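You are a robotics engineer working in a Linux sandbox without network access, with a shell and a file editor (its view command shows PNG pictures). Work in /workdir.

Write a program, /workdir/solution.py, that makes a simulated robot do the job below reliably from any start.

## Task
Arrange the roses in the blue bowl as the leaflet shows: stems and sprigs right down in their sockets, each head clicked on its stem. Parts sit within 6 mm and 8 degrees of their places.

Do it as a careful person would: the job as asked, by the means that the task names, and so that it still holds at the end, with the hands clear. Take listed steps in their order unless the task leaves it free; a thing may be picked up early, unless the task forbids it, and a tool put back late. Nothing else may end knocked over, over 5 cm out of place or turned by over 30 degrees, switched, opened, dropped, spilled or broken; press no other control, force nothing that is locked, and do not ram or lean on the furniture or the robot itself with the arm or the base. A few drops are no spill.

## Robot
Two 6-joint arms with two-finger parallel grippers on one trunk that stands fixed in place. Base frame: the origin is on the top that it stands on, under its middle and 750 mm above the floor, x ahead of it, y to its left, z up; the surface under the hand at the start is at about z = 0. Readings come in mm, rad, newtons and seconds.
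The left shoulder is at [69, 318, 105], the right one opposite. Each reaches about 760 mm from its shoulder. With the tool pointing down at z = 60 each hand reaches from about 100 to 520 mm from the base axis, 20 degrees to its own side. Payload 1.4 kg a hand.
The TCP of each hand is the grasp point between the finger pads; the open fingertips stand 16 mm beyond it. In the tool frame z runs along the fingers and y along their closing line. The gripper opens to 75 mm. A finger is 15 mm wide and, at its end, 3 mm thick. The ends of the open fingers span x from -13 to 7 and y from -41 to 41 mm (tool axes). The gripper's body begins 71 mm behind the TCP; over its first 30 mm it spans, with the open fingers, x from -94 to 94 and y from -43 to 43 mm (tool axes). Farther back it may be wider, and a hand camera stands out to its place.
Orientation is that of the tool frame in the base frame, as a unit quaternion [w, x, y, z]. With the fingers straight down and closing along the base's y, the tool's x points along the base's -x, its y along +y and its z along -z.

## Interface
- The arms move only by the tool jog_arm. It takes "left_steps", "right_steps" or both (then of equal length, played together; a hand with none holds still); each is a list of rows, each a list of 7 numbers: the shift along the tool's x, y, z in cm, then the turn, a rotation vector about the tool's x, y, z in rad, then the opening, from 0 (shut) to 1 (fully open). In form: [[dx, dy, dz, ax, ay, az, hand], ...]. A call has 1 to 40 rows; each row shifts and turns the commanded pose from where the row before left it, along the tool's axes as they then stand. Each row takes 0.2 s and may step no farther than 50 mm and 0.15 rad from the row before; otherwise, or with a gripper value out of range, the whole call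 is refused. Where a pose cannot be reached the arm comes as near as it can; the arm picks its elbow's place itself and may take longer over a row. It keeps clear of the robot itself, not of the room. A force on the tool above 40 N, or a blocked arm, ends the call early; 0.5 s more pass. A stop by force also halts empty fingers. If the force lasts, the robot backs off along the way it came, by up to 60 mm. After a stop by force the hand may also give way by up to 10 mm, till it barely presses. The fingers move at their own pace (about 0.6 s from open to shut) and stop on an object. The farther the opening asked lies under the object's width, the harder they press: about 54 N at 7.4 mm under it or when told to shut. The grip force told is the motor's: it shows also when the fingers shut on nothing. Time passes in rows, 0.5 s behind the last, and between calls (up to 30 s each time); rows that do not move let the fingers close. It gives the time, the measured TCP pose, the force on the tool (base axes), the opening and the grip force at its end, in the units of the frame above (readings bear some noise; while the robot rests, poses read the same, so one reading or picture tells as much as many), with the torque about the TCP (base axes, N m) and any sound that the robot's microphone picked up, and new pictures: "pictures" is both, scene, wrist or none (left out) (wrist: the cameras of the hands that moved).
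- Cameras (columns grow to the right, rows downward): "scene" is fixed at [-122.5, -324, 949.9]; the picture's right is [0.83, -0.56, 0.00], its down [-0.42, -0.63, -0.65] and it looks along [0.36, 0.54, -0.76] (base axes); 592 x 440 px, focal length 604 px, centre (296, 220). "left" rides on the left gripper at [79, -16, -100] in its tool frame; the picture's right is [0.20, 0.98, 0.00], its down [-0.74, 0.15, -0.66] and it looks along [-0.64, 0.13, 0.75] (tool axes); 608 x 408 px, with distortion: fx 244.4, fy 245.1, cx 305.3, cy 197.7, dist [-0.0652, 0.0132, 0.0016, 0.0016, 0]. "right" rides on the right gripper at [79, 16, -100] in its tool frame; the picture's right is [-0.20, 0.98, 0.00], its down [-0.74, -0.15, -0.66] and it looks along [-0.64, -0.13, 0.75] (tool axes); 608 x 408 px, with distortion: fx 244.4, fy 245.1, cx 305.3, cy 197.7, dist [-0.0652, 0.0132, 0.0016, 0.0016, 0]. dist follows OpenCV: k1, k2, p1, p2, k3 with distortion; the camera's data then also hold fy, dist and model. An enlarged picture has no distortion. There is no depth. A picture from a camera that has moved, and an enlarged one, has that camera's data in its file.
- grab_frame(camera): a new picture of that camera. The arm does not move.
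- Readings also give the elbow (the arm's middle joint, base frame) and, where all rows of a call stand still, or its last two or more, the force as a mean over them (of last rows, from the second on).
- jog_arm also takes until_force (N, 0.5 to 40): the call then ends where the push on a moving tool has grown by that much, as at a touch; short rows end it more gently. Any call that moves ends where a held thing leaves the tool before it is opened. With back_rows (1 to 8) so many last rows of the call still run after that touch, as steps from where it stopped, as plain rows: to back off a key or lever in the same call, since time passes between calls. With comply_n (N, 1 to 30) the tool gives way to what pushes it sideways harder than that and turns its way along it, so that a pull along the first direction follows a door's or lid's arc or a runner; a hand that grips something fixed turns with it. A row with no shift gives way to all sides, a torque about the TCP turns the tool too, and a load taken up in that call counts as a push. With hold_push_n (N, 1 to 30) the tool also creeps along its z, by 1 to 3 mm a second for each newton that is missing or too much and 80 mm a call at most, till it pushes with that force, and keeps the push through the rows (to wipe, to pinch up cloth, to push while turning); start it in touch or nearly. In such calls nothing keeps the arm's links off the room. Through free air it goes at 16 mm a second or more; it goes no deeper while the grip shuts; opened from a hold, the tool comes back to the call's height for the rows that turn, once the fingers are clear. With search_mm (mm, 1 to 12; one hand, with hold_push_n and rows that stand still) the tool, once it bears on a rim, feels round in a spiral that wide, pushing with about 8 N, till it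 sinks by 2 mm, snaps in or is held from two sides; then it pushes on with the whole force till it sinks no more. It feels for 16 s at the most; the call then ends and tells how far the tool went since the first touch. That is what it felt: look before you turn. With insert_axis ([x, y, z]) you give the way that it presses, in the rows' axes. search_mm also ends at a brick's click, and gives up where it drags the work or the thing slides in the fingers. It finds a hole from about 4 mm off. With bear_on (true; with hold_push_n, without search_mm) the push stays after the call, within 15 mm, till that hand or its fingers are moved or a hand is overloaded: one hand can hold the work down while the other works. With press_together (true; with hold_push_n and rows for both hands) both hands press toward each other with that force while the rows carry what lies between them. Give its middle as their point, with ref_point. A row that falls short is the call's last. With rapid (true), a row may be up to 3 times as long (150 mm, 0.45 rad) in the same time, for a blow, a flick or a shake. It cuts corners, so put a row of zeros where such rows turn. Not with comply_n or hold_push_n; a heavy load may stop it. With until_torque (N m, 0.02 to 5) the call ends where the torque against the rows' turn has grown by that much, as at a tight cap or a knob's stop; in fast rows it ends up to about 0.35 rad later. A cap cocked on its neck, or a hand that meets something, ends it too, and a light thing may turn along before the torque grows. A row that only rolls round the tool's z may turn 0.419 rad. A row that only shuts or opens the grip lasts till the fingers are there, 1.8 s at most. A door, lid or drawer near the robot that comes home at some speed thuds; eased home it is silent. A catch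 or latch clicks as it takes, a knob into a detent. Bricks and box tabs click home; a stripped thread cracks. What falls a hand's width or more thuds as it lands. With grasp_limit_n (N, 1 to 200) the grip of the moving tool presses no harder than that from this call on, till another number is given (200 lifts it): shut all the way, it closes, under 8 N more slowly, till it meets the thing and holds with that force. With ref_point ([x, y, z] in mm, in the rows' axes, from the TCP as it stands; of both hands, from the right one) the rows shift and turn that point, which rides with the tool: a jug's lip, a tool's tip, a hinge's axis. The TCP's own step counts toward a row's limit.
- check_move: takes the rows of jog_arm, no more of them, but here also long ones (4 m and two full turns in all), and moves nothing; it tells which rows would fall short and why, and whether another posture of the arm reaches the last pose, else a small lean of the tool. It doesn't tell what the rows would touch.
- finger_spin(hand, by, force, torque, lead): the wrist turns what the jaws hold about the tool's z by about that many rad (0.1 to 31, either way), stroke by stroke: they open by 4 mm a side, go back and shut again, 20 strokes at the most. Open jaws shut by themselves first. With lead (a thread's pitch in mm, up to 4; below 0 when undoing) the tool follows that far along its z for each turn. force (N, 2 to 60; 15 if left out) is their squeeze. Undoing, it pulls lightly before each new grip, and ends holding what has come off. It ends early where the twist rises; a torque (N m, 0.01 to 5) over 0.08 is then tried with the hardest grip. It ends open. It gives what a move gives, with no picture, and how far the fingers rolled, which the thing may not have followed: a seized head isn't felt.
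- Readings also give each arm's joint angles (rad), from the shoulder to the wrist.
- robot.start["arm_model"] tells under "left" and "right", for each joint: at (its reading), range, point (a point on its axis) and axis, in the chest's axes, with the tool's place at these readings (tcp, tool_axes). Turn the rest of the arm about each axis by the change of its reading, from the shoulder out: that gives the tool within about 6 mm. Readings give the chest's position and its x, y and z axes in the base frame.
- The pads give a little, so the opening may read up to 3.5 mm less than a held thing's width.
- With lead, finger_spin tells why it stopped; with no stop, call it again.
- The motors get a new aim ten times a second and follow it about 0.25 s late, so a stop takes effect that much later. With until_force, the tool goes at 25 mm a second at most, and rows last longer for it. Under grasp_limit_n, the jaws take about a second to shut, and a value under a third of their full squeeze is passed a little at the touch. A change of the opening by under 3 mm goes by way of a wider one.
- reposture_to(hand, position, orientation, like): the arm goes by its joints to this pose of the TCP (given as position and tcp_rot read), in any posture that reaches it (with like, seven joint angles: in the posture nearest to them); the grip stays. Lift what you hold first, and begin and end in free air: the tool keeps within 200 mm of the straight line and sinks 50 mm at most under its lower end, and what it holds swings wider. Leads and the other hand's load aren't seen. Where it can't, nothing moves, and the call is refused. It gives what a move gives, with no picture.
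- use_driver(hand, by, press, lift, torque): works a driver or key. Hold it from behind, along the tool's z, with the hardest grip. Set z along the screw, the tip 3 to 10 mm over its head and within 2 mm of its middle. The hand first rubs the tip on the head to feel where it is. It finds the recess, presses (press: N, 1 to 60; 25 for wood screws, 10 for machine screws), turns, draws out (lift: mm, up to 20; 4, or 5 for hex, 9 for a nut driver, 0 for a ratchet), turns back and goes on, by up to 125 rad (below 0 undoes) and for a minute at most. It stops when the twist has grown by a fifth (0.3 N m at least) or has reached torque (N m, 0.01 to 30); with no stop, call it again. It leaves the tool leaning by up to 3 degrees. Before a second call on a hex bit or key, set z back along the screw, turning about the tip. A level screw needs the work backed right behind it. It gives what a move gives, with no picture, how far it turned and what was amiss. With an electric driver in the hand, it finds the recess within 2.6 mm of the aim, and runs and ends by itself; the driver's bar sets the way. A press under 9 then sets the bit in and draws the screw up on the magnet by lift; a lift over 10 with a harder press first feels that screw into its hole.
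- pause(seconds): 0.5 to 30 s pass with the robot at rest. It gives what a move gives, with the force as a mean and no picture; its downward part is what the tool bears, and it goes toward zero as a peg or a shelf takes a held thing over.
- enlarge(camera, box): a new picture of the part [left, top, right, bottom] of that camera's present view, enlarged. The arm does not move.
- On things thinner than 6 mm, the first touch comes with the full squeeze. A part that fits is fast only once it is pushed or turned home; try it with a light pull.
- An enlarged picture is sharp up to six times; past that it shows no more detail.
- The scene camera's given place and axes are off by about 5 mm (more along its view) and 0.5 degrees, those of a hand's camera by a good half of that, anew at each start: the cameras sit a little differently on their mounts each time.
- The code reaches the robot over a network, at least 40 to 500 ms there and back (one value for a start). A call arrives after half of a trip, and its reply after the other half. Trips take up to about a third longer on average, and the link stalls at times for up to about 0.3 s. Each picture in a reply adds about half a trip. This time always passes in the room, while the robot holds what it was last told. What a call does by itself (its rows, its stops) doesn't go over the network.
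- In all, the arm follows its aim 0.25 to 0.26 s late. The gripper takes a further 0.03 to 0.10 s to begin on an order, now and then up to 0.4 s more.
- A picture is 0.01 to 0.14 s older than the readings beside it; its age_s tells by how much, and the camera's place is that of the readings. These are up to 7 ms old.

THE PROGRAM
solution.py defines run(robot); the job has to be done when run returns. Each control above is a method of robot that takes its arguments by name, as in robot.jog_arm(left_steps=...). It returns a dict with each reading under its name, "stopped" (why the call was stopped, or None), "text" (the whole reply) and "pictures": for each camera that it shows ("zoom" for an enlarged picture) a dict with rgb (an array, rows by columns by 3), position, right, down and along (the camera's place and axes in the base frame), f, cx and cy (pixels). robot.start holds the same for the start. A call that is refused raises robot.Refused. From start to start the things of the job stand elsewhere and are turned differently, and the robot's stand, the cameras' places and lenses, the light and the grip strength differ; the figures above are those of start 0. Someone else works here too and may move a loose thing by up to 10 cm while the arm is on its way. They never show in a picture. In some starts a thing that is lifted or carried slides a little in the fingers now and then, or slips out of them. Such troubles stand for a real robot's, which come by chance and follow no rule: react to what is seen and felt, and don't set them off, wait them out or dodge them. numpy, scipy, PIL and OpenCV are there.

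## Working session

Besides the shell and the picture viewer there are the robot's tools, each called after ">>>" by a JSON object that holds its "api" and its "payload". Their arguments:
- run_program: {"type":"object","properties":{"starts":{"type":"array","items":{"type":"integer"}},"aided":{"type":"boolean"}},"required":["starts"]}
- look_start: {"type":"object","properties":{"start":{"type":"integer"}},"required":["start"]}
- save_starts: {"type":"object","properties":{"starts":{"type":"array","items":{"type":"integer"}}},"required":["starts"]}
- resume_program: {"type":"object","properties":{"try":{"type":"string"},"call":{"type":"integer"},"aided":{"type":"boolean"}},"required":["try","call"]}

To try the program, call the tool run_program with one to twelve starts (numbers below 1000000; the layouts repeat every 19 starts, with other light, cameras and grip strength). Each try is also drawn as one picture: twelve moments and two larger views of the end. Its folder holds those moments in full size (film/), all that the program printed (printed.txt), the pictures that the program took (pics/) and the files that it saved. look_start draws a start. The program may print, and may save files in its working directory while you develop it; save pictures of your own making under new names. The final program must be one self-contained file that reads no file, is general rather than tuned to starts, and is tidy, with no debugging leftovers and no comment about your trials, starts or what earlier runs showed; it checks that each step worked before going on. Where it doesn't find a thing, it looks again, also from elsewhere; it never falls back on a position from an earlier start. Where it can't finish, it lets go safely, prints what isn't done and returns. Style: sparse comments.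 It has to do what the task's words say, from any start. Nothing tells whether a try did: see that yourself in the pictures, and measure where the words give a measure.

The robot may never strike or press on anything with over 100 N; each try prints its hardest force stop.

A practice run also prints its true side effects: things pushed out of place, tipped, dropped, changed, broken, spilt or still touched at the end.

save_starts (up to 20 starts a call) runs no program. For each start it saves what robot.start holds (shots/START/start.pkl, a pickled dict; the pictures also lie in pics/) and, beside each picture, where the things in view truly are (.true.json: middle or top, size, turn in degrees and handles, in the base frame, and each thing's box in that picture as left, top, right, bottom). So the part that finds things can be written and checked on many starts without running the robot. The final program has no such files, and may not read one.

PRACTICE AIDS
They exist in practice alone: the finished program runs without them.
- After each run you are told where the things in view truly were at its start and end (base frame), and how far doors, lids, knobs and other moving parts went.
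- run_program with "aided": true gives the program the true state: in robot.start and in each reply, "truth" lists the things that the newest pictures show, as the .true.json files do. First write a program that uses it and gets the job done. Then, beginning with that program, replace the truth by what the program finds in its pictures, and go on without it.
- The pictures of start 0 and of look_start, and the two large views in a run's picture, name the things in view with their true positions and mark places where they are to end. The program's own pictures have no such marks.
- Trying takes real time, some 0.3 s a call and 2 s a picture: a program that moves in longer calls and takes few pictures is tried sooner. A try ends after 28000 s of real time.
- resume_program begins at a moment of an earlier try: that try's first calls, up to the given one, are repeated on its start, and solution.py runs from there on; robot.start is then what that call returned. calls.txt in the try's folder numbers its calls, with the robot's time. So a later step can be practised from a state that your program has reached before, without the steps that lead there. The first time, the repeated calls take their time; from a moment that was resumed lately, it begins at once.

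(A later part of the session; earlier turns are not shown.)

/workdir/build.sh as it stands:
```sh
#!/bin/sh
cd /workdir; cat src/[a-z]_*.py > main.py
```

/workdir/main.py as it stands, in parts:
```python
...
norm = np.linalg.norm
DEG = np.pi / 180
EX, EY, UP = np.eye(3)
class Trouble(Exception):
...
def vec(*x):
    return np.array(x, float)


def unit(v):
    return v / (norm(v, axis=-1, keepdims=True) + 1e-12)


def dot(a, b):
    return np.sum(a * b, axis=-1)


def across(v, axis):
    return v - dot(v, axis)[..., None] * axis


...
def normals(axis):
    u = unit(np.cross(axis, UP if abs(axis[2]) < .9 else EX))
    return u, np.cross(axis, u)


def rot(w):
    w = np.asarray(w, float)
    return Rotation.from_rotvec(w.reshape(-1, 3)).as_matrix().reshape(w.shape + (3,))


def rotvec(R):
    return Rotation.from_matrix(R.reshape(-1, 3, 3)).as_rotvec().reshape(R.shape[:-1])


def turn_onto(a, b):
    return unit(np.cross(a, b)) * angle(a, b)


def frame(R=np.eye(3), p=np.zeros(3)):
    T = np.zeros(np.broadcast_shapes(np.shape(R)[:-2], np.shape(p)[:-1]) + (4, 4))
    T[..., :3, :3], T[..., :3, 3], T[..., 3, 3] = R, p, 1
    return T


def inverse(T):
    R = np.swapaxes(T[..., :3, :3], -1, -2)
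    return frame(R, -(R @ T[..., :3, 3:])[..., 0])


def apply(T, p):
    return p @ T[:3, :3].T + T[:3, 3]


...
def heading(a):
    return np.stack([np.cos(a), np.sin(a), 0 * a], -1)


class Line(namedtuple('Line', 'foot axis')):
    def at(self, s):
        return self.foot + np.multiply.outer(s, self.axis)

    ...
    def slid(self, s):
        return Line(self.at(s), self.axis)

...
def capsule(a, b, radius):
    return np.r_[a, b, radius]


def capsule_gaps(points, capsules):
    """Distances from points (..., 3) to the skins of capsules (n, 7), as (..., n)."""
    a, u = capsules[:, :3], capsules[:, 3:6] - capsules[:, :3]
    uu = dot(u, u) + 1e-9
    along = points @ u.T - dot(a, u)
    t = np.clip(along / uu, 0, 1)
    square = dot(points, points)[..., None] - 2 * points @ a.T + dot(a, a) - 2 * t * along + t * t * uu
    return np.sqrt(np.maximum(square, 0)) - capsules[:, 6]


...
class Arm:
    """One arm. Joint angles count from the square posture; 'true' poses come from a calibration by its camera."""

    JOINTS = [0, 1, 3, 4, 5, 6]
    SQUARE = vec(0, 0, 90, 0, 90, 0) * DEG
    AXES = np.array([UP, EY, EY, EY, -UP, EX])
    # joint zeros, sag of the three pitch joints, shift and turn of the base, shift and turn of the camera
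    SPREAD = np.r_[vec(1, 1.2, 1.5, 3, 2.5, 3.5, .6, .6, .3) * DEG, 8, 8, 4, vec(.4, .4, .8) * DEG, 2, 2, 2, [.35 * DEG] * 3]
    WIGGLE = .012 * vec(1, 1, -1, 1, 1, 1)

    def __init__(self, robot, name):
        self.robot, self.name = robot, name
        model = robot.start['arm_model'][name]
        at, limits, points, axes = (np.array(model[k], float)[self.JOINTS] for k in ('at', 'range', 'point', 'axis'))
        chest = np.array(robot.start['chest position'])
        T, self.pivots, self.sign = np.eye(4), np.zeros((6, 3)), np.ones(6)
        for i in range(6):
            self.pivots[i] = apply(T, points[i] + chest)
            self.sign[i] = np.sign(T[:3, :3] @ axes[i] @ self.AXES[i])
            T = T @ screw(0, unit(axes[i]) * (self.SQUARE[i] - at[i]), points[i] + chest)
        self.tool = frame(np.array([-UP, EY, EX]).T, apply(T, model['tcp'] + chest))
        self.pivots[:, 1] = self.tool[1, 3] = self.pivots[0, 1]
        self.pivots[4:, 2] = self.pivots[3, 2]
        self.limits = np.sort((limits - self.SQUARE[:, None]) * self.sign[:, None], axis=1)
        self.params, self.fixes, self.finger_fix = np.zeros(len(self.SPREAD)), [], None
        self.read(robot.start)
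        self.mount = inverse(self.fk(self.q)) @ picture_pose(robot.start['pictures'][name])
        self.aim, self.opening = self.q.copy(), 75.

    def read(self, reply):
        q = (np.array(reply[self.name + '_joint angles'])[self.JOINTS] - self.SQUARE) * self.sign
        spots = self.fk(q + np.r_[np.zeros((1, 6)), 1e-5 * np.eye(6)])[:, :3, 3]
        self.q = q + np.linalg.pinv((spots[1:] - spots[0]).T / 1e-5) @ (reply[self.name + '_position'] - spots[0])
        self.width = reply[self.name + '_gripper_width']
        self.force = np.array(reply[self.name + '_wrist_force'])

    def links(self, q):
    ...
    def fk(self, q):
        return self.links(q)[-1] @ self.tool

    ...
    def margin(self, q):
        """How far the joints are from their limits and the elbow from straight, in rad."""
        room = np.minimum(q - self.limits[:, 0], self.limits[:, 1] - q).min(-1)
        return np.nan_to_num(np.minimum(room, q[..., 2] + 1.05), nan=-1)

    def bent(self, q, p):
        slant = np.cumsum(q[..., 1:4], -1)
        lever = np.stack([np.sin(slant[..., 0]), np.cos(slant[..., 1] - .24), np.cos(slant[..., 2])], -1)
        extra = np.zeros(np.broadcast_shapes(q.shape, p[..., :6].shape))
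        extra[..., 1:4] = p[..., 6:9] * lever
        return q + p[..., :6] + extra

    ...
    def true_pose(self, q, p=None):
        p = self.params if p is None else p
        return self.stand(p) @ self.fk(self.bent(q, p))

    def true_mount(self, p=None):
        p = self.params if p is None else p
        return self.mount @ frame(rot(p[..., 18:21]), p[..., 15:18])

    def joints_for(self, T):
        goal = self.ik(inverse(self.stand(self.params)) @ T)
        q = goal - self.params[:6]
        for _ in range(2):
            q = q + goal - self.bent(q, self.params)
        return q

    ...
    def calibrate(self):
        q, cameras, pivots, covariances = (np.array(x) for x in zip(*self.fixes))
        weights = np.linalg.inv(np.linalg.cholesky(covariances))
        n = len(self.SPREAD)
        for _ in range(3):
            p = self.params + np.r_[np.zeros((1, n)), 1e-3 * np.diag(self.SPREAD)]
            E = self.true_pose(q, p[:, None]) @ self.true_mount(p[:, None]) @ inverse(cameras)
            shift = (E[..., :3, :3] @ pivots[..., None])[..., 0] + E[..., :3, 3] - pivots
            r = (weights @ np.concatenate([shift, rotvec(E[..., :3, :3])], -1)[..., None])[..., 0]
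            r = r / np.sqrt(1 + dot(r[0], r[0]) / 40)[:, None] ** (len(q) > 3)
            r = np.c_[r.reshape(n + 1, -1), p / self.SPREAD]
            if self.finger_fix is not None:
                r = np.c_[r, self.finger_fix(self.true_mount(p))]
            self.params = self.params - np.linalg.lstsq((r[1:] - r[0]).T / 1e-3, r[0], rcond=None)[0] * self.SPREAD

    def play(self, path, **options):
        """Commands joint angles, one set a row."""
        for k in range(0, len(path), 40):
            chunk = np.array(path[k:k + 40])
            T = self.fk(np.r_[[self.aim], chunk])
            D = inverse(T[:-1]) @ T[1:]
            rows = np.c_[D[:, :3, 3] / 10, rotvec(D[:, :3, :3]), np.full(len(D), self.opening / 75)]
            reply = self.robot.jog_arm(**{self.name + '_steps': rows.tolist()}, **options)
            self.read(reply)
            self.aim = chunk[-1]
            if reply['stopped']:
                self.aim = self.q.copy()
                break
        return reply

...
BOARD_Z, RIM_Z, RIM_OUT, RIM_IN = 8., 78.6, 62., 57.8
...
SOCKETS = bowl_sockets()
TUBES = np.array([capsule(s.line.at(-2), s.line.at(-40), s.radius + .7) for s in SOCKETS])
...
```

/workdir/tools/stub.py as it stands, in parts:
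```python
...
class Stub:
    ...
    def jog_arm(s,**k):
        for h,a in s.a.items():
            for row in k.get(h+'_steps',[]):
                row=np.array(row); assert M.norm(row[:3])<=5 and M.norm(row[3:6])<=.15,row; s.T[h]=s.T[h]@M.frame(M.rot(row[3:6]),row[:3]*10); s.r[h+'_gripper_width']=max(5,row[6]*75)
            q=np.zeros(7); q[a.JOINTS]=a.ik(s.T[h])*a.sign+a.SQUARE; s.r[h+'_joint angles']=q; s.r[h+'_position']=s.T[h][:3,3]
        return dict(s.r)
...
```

```bash
cd /workdir; python3 - <<'E'
import re
s=open('src/b_arm.py').read()
s=s.replace('''        self.params, self.fixes, self.finger_fix = np.zeros(len(self.SPREAD)), [], None
''','''        self.params, self.fixes, self.pinched = np.zeros(len(self.SPREAD)), [], []
''')
s=s.replace('''        self.aim, self.opening = self.q.copy(), 75.
''','''        self.aim, self.opening, self.held, self.mate = self.q.copy(), 75., None, None
''')
s=s.replace('''            if self.finger_fix is not None:
                r = np.c_[r, self.finger_fix(self.true_mount(p))]
''','''            if self.pinched:
                r = np.c_[r, self.true_mount(p)[:, 1] @ np.r_[np.median(self.pinched, axis=0), 1] / .4]
''')
i=s.index('    def play(')
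s=s[:i]+'''    def shape(self, opening):
        """Capsules round the links in the square posture: [(link, capsules)], the fingers first."""
        base, shoulder, elbow, wrist = self.pivots[:4]
        lens = self.mount[:3, 3] + vec(3, 0, -10)
        fingers = [capsule(vec(a, y, z), vec(b, y, z), r) for z, a, b, r in self.FINGER for y in vec(1, -1) * (opening / 2 + r)]
        hand = [capsule(vec(-80, y, -78), vec(-14, y, -78), 20) for y in (-22, 22)]
        hand += [capsule(vec(-44, 0, -105), vec(-44, 0, -170), 31), capsule(vec(-10, 0, -122), lens, 8), capsule(lens, lens, 19)]
        joint = [capsule(vec(-85, 0, -166), vec(-112, 0, -166), 35), capsule(vec(-44, 0, -205), vec(-44, 0, -240), 37)]
        fingers, hand, joint = (moved_capsules(self.tool, np.array(c)) for c in (fingers, hand, joint))
        return [(5, fingers), (5, hand), (3, joint), (2, capsule(elbow + 30 * UP, wrist, 40)[None]),
                (1, capsule(shoulder, elbow, 42)[None]), (0, capsule(base - 40 * UP, base + 40 * UP, 52)[None])]

    def frames(self, q):
        stand = self.stand(self.params)
        return [stand @ T for T in self.links(self.bent(q, self.params))]

    def body(self, q=None, opening=None):
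        frames = self.frames(self.q if q is None else q)
        return np.concatenate([moved_capsules(frames[i], c) for i, c in self.shape(self.width if opening is None else opening)])

    def play(self, path, **options):
        """Commands joint angles, one set a row."""
        for k in range(0, len(path), 40):
            chunk = np.array(path[k:k + 40])
            T = self.fk(np.r_[[self.aim], chunk])
            D = inverse(T[:-1]) @ T[1:]
            rows = np.c_[D[:, :3, 3] / 10, rotvec(D[:, :3, :3]), np.full(len(D), self.opening / 75)]
            reply = self.robot.jog_arm(**{self.name + '_steps': rows.tolist()}, **options)
            self.read(reply)
            self.mate.read(reply)
            self.aim = self.q if reply['stopped'] else chunk[-1]
            if reply['stopped']:
                break
        return reply

    def between(self, a, b, pace=1.):
        T = self.fk(a + np.linspace(0, 1, 9)[:, None] * (b - a))
        D = inverse(T[:-1]) @ T[1:]
        size = max(norm(D[:, :3, 3], axis=1).max() / 45, norm(rotvec(D[:, :3, :3]), axis=1).max() / .135)
        n = int(8 * size / pace) + 1
        return list(a + np.arange(1, n + 1)[:, None] / n * (b - a))

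    def straight(self, T, step):
        """Joint angles along a straight line from the commanded pose to T."""
        start = self.true_pose(self.aim)
        shift, turn = T[:3, 3] - start[:3, 3], rotvec(T[:3, :3] @ start[:3, :3].T)
        n = int(max(norm(shift) / step, norm(turn) / .08)) + 1
        u = np.arange(1, n + 1)[:, None] / n
        path = self.joints_for(frame(rot(turn * u) @ start[:3, :3], start[:3, 3] + shift * u))
        if self.margin(path).min() < 0:
            raise Trouble('the %s arm cannot reach along the way' % self.name)
        return list(path)

    def wiggle(self, q, rows=6):
        """Rows that shake the joints out of their friction, so that they come to rest on q."""
        return [q + self.WIGGLE * (-1) ** k * (1 - k / rows) for k in range(rows)] + [q]

    def grip(self, opening, **options):
        self.opening = float(np.clip(opening, 0, 75))
        return self.play([self.aim], **options)
'''
s=s.replace('''    WIGGLE = .012 * vec(1, 1, -1, 1, 1, 1)
''','''    WIGGLE = .012 * vec(1, 1, -1, 1, 1, 1)
    # a finger in slices, in the tool frame: z, least x, greatest x, half its thickness
    FINGER = ((13, -10, 4, 3), (7, -14, 3, 4), (-1, -21, 2, 5), (-11, -29, 1, 6.5), (-23, -38, -2, 9), (-38, -52, -5, 12), (-57, -85, -7, 14))
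''')
open('src/b_arm.py','w').write(s)
s=open('src/a_base.py').read()
s=s.replace('''def capsule_gaps(''','''def moved_capsules(T, capsules):
    return np.c_[apply(T, capsules[:, :3]), apply(T, capsules[:, 3:6]), capsules[:, 6]]


def beads(capsules):
    """Spheres that fill the capsules: centres and radii."""
    rows = np.concatenate([np.linspace(np.r_[c[:3], c[6]], c[3:], int(np.ceil(norm(c[3:6] - c[:3]) / (5 + c[6]))) + 1) for c in capsules])
    return rows[:, :3], rows[:, 3]


def capsule_gaps(''')
s=s.replace('''    a, u = capsules[:, :3], capsules[:, 3:6] - capsules[:, :3]
    uu = dot(u, u) + 1e-9
''','''    points, capsules = np.float32(points), np.float32(capsules)
    a, u = capsules[:, :3], capsules[:, 3:6] - capsules[:, :3]
    uu = dot(u, u) + 1e-6
''')
open('src/a_base.py','w').write(s)
E
cat > src/d_plan.py <<'E'


# ---------------------------------------------------------------- parts and room to move

Kind = namedtuple('Kind', 'name length grip width depth shape')
# grip: where along it the fingers hold it; depth: how far it slides onto its seat; shape: capsules (from, to, radius)
STEM = Kind('stem', 122, 95, 6, 28.6, ((3, 119, 3),))
SPRIG = Kind('sprig', 120, 106, 32, 28.6, ((2, 95, 2.5), (104, 104, 16)))
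RED = Kind('red head', 44, 28, 49, 9, ((5, 12, 6), (27, 27, 24)))
WHITE = RED._replace(name='white head')
HEADS = (RED, WHITE)
MAST = np.array([capsule(vec(0, 0, 10), vec(0, 0, 60), 55), capsule(vec(0, 0, 90), vec(-190, 0, 630), 40)])


class Part:
    def __init__(self, kind, line):
        self.kind, self.line = kind, line

    @property
    def upright(self):
        return self.line.axis[2] > .95

    @property
    def spot(self):
        return self.line.at(self.kind.grip)

    def capsules(self):
        return np.array([capsule(self.line.at(a), self.line.at(b), r) for a, b, r in self.kind.shape])

    def moved(self, T):
        return Part(self.kind, self.line.moved(T))


class Room:
    """What an arm must keep clear of. Outside the surveyed box there may be low things, and the leaflet stands behind it."""

    def __init__(self, capsules, box, floor=BOARD_Z):
        self.capsules, self.box, self.floor = np.concatenate([MAST, *capsules]), box, floor

    def gaps(self, centres):
        x, y, z = np.moveaxis(centres, -1, 0)
        (_, right), (far, left) = self.box
        beside = np.maximum(np.minimum(y - right, left - y), z - 110)
        behind = far + .3 * z - x
        return np.minimum.reduce([capsule_gaps(centres, self.capsules).min(-1), z - self.floor, beside, behind])

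    def clearance(self, arm, q, opening, held=None):
        """The least gap for each set of joint angles; all but the fingers and the held part need 6 mm more."""
        frames, shape = arm.frames(q), arm.shape(opening)
        groups = [(i, c, 6 * (k > 0)) for k, (i, c) in enumerate(shape[:4])]
        if held:
            groups.append((5, moved_capsules(arm.tool, held.capsules()), 0))
        own, gaps = np.concatenate([shape[4][1], shape[5][1]]), []
        for link, capsules, spare in groups:
            centres, radii = beads(capsules)
            placed = centres @ np.swapaxes(frames[link][:, :3, :3], 1, 2) + frames[link][:, None, :3, 3]
            gaps.append((self.gaps(placed) - radii - spare).min(1))
            for i in (0, 1) if link == 5 else ():
                local = (placed - frames[i][:, None, :3, 3]) @ frames[i][:, :3, :3]
                gaps.append((capsule_gaps(local, own[1 - i:2 - i])[..., 0] - radii - spare).min(1))
        return np.min(gaps, axis=0)

    def rate(self, arm, poses, shifts, opening, held=None):
        """How good each tool pose is, together with its shifted copies: above 0 is feasible."""
        q = np.array([arm.joints_for(frame(p=shift) @ poses) for shift in shifts])
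        score = np.minimum(arm.margin(q).min(0) * 100 - 4, 12)
        for joints in q:
            alive = score > 0
            if alive.any():
                score[alive] = np.minimum(score[alive], self.clearance(arm, joints[alive], opening, held))
        return score

    def route(self, arm, goal):
        """Way points in joint angles from the arm's place to the goal."""
        opening, start = max(arm.width, arm.opening), arm.q
        need = min(18, self.clearance(arm, np.array([start, goal]), opening, arm.held).min() - 1.5)
        lift, random = vec(0, -1, 0, 0, 0, 0), np.random.default_rng(0)
        ways = [[]] + [[start + a * lift, goal + b * lift] for a in (0, .12, .25, .45) for b in (0, .12, .25, .45) if a + b]
        for size in np.linspace(.15, .6, 150):
            jump = random.normal(0, size, (3, 6)) * [.5, .6, .6, .8, .6, .6] + size * lift * .7
            ways.append([start + jump[0] + .4 * jump[1], goal + jump[0] + .4 * jump[2]])
        ways = [np.array([start, *w, goal]) for w in ways if not w or arm.margin(np.array(w)).min() > .03]
        ways.sort(key=lambda w: norm(np.diff(w, axis=0) * [1, 1, 1, .5, .5, .3], axis=1).sum())
        best = (-np.inf, None)
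        for way in ways:
            gap = np.inf
            for pace in (2, .3):
                if gap > best[0]:
                    path = np.concatenate([arm.between(a, b, pace) for a, b in zip(way, way[1:])])
                    gap = self.clearance(arm, path, opening, arm.held).min()
            if gap > best[0]:
                best = gap, way
            if gap >= need:
                break
        if best[0] < min(need, 2):
            raise Trouble('no free way for the %s arm' % arm.name)
        return best[1][1:]


def hand_poses(line, s, tilt, count=24):
    """Tool poses all round a part, with the TCP at s and the fingers tilted from the way to its foot."""
    e = heading(np.arange(count) * 2 * np.pi / count)[:, :2] @ normals(line.axis)
    x = e * np.cos(tilt) - line.axis * np.sin(tilt)
    z = -e * np.sin(tilt) - line.axis * np.cos(tilt)
    return frame(np.stack([x, np.cross(z, x), z], -1), line.at(s))


def aimed_poses(arm, eyes, target):
    """Tool poses, several for each place of the camera, that show the target clear of the fingers."""
    sight = unit(target - eyes)
    down = unit(across(UP, sight))
    R = np.stack([np.cross(down, sight), down, sight], -1)
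    turns = np.array([rot(UP * roll) @ rot(turn_onto(unit(vec(x, y, 1)), UP))
                      for roll in (-.45, -.15, .15, .45) for x in (-.35, 0, .35) for y in (-.52, -.33)])
    return frame(R[:, None] @ turns, eyes[:, None]) @ inverse(arm.true_mount())
E
./build.sh; cat > /tmp/f.py <<'E'
import sys; sys.path.insert(0,'/workdir')
from main import *
import pickle,time
st=pickle.load(open('/workdir/shots/0/start.pkl','rb'))
class R: start=st
L=Arm(R,'left'); Rr=Arm(R,'right')
for B in (vec(317,206,0),vec(267,256,0)):
  bowl=frame(p=B); print('bowl',B)
  box=(B[:2]+[-300,-215],B[:2]+[225,200])
  fixed=[np.array([capsule(B+UP*30,B+UP*30,64)]),moved_capsules(bowl,TUBES)]
  loose=[Part(STEM,Line(B+[-75+52*k,155,8],UP)) for k in range(6)]+[Part(SPRIG,Line(B+[x,y,8],UP)) for x,y in ((180,86),(110,93),(105,-80))]
  placed=[]
  for kind,idx in ((STEM,(0,2,1,5,3,4)),(SPRIG,(6,8,7)),(RED,(0,2,1)),(WHITE,(5,3,4))):
    for i in idx:
        so=SOCKETS[i].line.moved(bowl); line=so.slid(-28.6 if kind not in HEADS else 122-28.6-9)
        if kind not in HEADS: loose.remove([p for p in loose if p.kind==kind][0])
        room=Room(fixed+[p.capsules() for p in placed+loose],box); out=[]; t=time.time()
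        for arm in (L,Rr):
          for b in (20,30,45,60,75,90,-60,-90):
            sc=room.rate(arm,hand_poses(line,kind.grip,b*DEG),[line.axis*d for d in (0,20,45)],kind.width+8)
            out.append('%3d/%-2d'%(max(sc.max(),-9),(sc>3).sum()))
          out.append('|')
        print('%-10s'%kind.name,i,' '.join(out),round(time.time()-t,2))
        placed.append(Part(kind,line))
E
python3 /tmp/f.py
```

```text
bowl [317. 206.   0.]
stem       0  -4/0   12/5   12/7   12/8   12/9   12/7   12/3   -2/0  |  -9/0   -9/0   -9/0   12/4   12/8   12/8   -9/0   -9/0  | 0.1
stem       2  12/7   12/8   12/9   12/8   12/8   12/3   12/3   -6/0  |  -9/0   12/5   12/8   12/9   12/10  12/3   11/1   -9/0  | 0.14
stem       1  12/10  12/10  12/9   12/8   12/6   -2/0   12/3   -9/0  |  -9/0   -9/0   -9/0   12/3   12/3   12/4   -9/0   -9/0  | 0.1
stem       5  -9/0   -9/0   12/5   12/6   12/6   12/1    0/0   -9/0  |  -4/0   12/8   12/5   12/6   12/7   12/2    3/1   -7/0  | 0.12
stem       3  -5/0   12/5   12/7   12/7   12/6   12/2   -8/0   -9/0  |  -9/0   -9/0   -9/0   -9/0   -9/0   -9/0   -9/0   -9/0  | 0.07
stem       4  12/14  12/9   12/5   12/2   -9/0   -9/0   11/2   -9/0  |  -9/0   12/6   12/8   12/9   12/8   12/2   -2/0   -9/0  | 0.11
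sprig      6  -9/0   -9/0    7/3   12/7    9/4    2/0   -9/0   -9/0  |  -9/0   -9/0   -9/0   -9/0   12/5    2/0   -9/0   -9/0  | 0.07
sprig      8   5/2   12/6   12/8   12/8   12/7    2/0   -7/0   -9/0  |  12/15  12/14  12/9   12/7   10/5   -9/0    5/2   -9/0  | 0.13
sprig      7  12/10  12/10  12/8   12/6   12/2    0/0   -6/0   -8/0  |  -9/0   -9/0   -9/0   -9/0    9/2   12/1   -9/0   -9/0  | 0.08
red head   0  -9/0   -4/0   12/5   12/7   12/3    4/1   -2/0   -2/0  |  -9/0   -9/0   -9/0   -9/0   12/4   12/4   -9/0   -9/0  | 0.07
red head   2   0/0    9/5   12/7   12/8   12/6   12/4   -2/0   -3/0  |  -9/0   -8/0   12/7   12/9   12/9   12/9   -2/0   -9/0  | 0.11
red head   1   8/6    9/8   12/8   12/8   12/4    6/2    8/1   -9/0  |  -9/0   -9/0   -9/0   -9/0   -1/0    5/1   -9/0   -9/0  | 0.09
white head 5  -9/0   -9/0    0/0   12/4   12/4    2/0   -9/0   -9/0  |  -9/0   12/5   12/8   12/5   12/6   12/2   -9/0   -9/0  | 0.1
white head 3  -9/0   -5/0   12/6   12/6   12/5    2/0   -4/0   -1/0  |  -9/0   -9/0   -9/0   -9/0   -9/0   -9/0   -9/0   -9/0  | 0.06
white head 4  12/9   12/7   12/3   12/1   -9/0   -9/0   -9/0   -9/0  |  -9/0   -7/0   12/8   12/8   12/8   12/3   -6/0   -9/0  | 0.09
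bowl [267. 256.   0.]
stem       0  -2/0   12/5   12/7   12/8   12/8   12/6   10/2   -8/0  |  -9/0   -9/0   -9/0   12/3   12/7   12/8   -9/0   -9/0  | 0.1
stem       2  12/7   12/7   12/7   12/5   12/3   11/1   12/1   -7/0  |  -9/0   -4/0   12/7   12/9   12/9   12/5   -9/0   -9/0  | 0.17
stem       1  12/8   12/8   12/6   12/3   12/2   -9/0   10/2   -9/0  |  -9/0   -9/0   -9/0   -9/0   12/2   12/3   -9/0   -9/0  | 0.09
stem       5  -9/0   -3/0   12/5   12/6   12/5   12/1   -1/0   -9/0  |   0/0   12/7   12/5   12/5   12/6   12/2    3/1   -6/0  | 0.15
stem       3  -9/0    7/3   12/7   12/6   12/5   12/2    1/0   -3/0  |  -9/0   -9/0   -9/0   -9/0   -9/0   -9/0   -9/0   -9/0  | 0.12
stem       4  12/4   12/2   -9/0   -9/0   -9/0   -9/0   -9/0   -9/0  |  -9/0   -9/0   12/6   12/8   12/7   12/2   -9/0   -9/0  | 0.12
sprig      6  -9/0   -9/0   11/4   12/6    9/5    2/0    0/0   -9/0  |  -9/0   -9/0   -9/0   -9/0   12/4    2/0   -9/0   -9/0  | 0.11
sprig      8   0/0   12/5   12/7   12/6    9/4    2/0    0/0   -6/0  |  12/15  12/14  12/9   12/7   12/3   -9/0   12/2   -9/0  | 0.17
sprig      7   4/2   12/5   12/4   12/3   12/1   -9/0   -6/0   -9/0  |  -9/0   -9/0   -9/0   -9/0   -9/0    2/0   -9/0   -9/0  | 0.08
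red head   0  -9/0   -3/0   12/5   12/6   12/2    4/1   -5/0   -9/0  |  -9/0   -9/0   -9/0   -9/0   12/3   12/4   -9/0   -8/0  | 0.08
red head   2  -4/0    9/4   12/6   12/5   12/5    7/1   -5/0   -9/0  |  -9/0   -9/0   12/6   12/8   12/8   12/8   -1/0   -9/0  | 0.11
red head   1   0/0    8/4    7/6    7/5    2/0   -6/0   -2/0   -9/0  |  -9/0   -9/0   -9/0   -9/0   -1/0   -1/0   -9/0   -9/0  | 0.07
white head 5  -9/0   -9/0    7/3   12/5   12/4    2/0   -2/0   -3/0  |  -9/0   12/6   12/9   12/5   12/6   12/2   -9/0   -9/0  | 0.11
white head 3  -9/0   -9/0   12/5   12/5   12/4    2/0   -5/0   -7/0  |  -9/0   -9/0   -9/0   -9/0   -9/0   -9/0   -9/0   -9/0  | 0.06
white head 4  -9/0   -9/0   -9/0   -9/0   -9/0   -9/0   -9/0   -9/0  |  -9/0   -9/0   12/4   12/7   12/6   12/3   -9/0   -5/0  | 0.06
```

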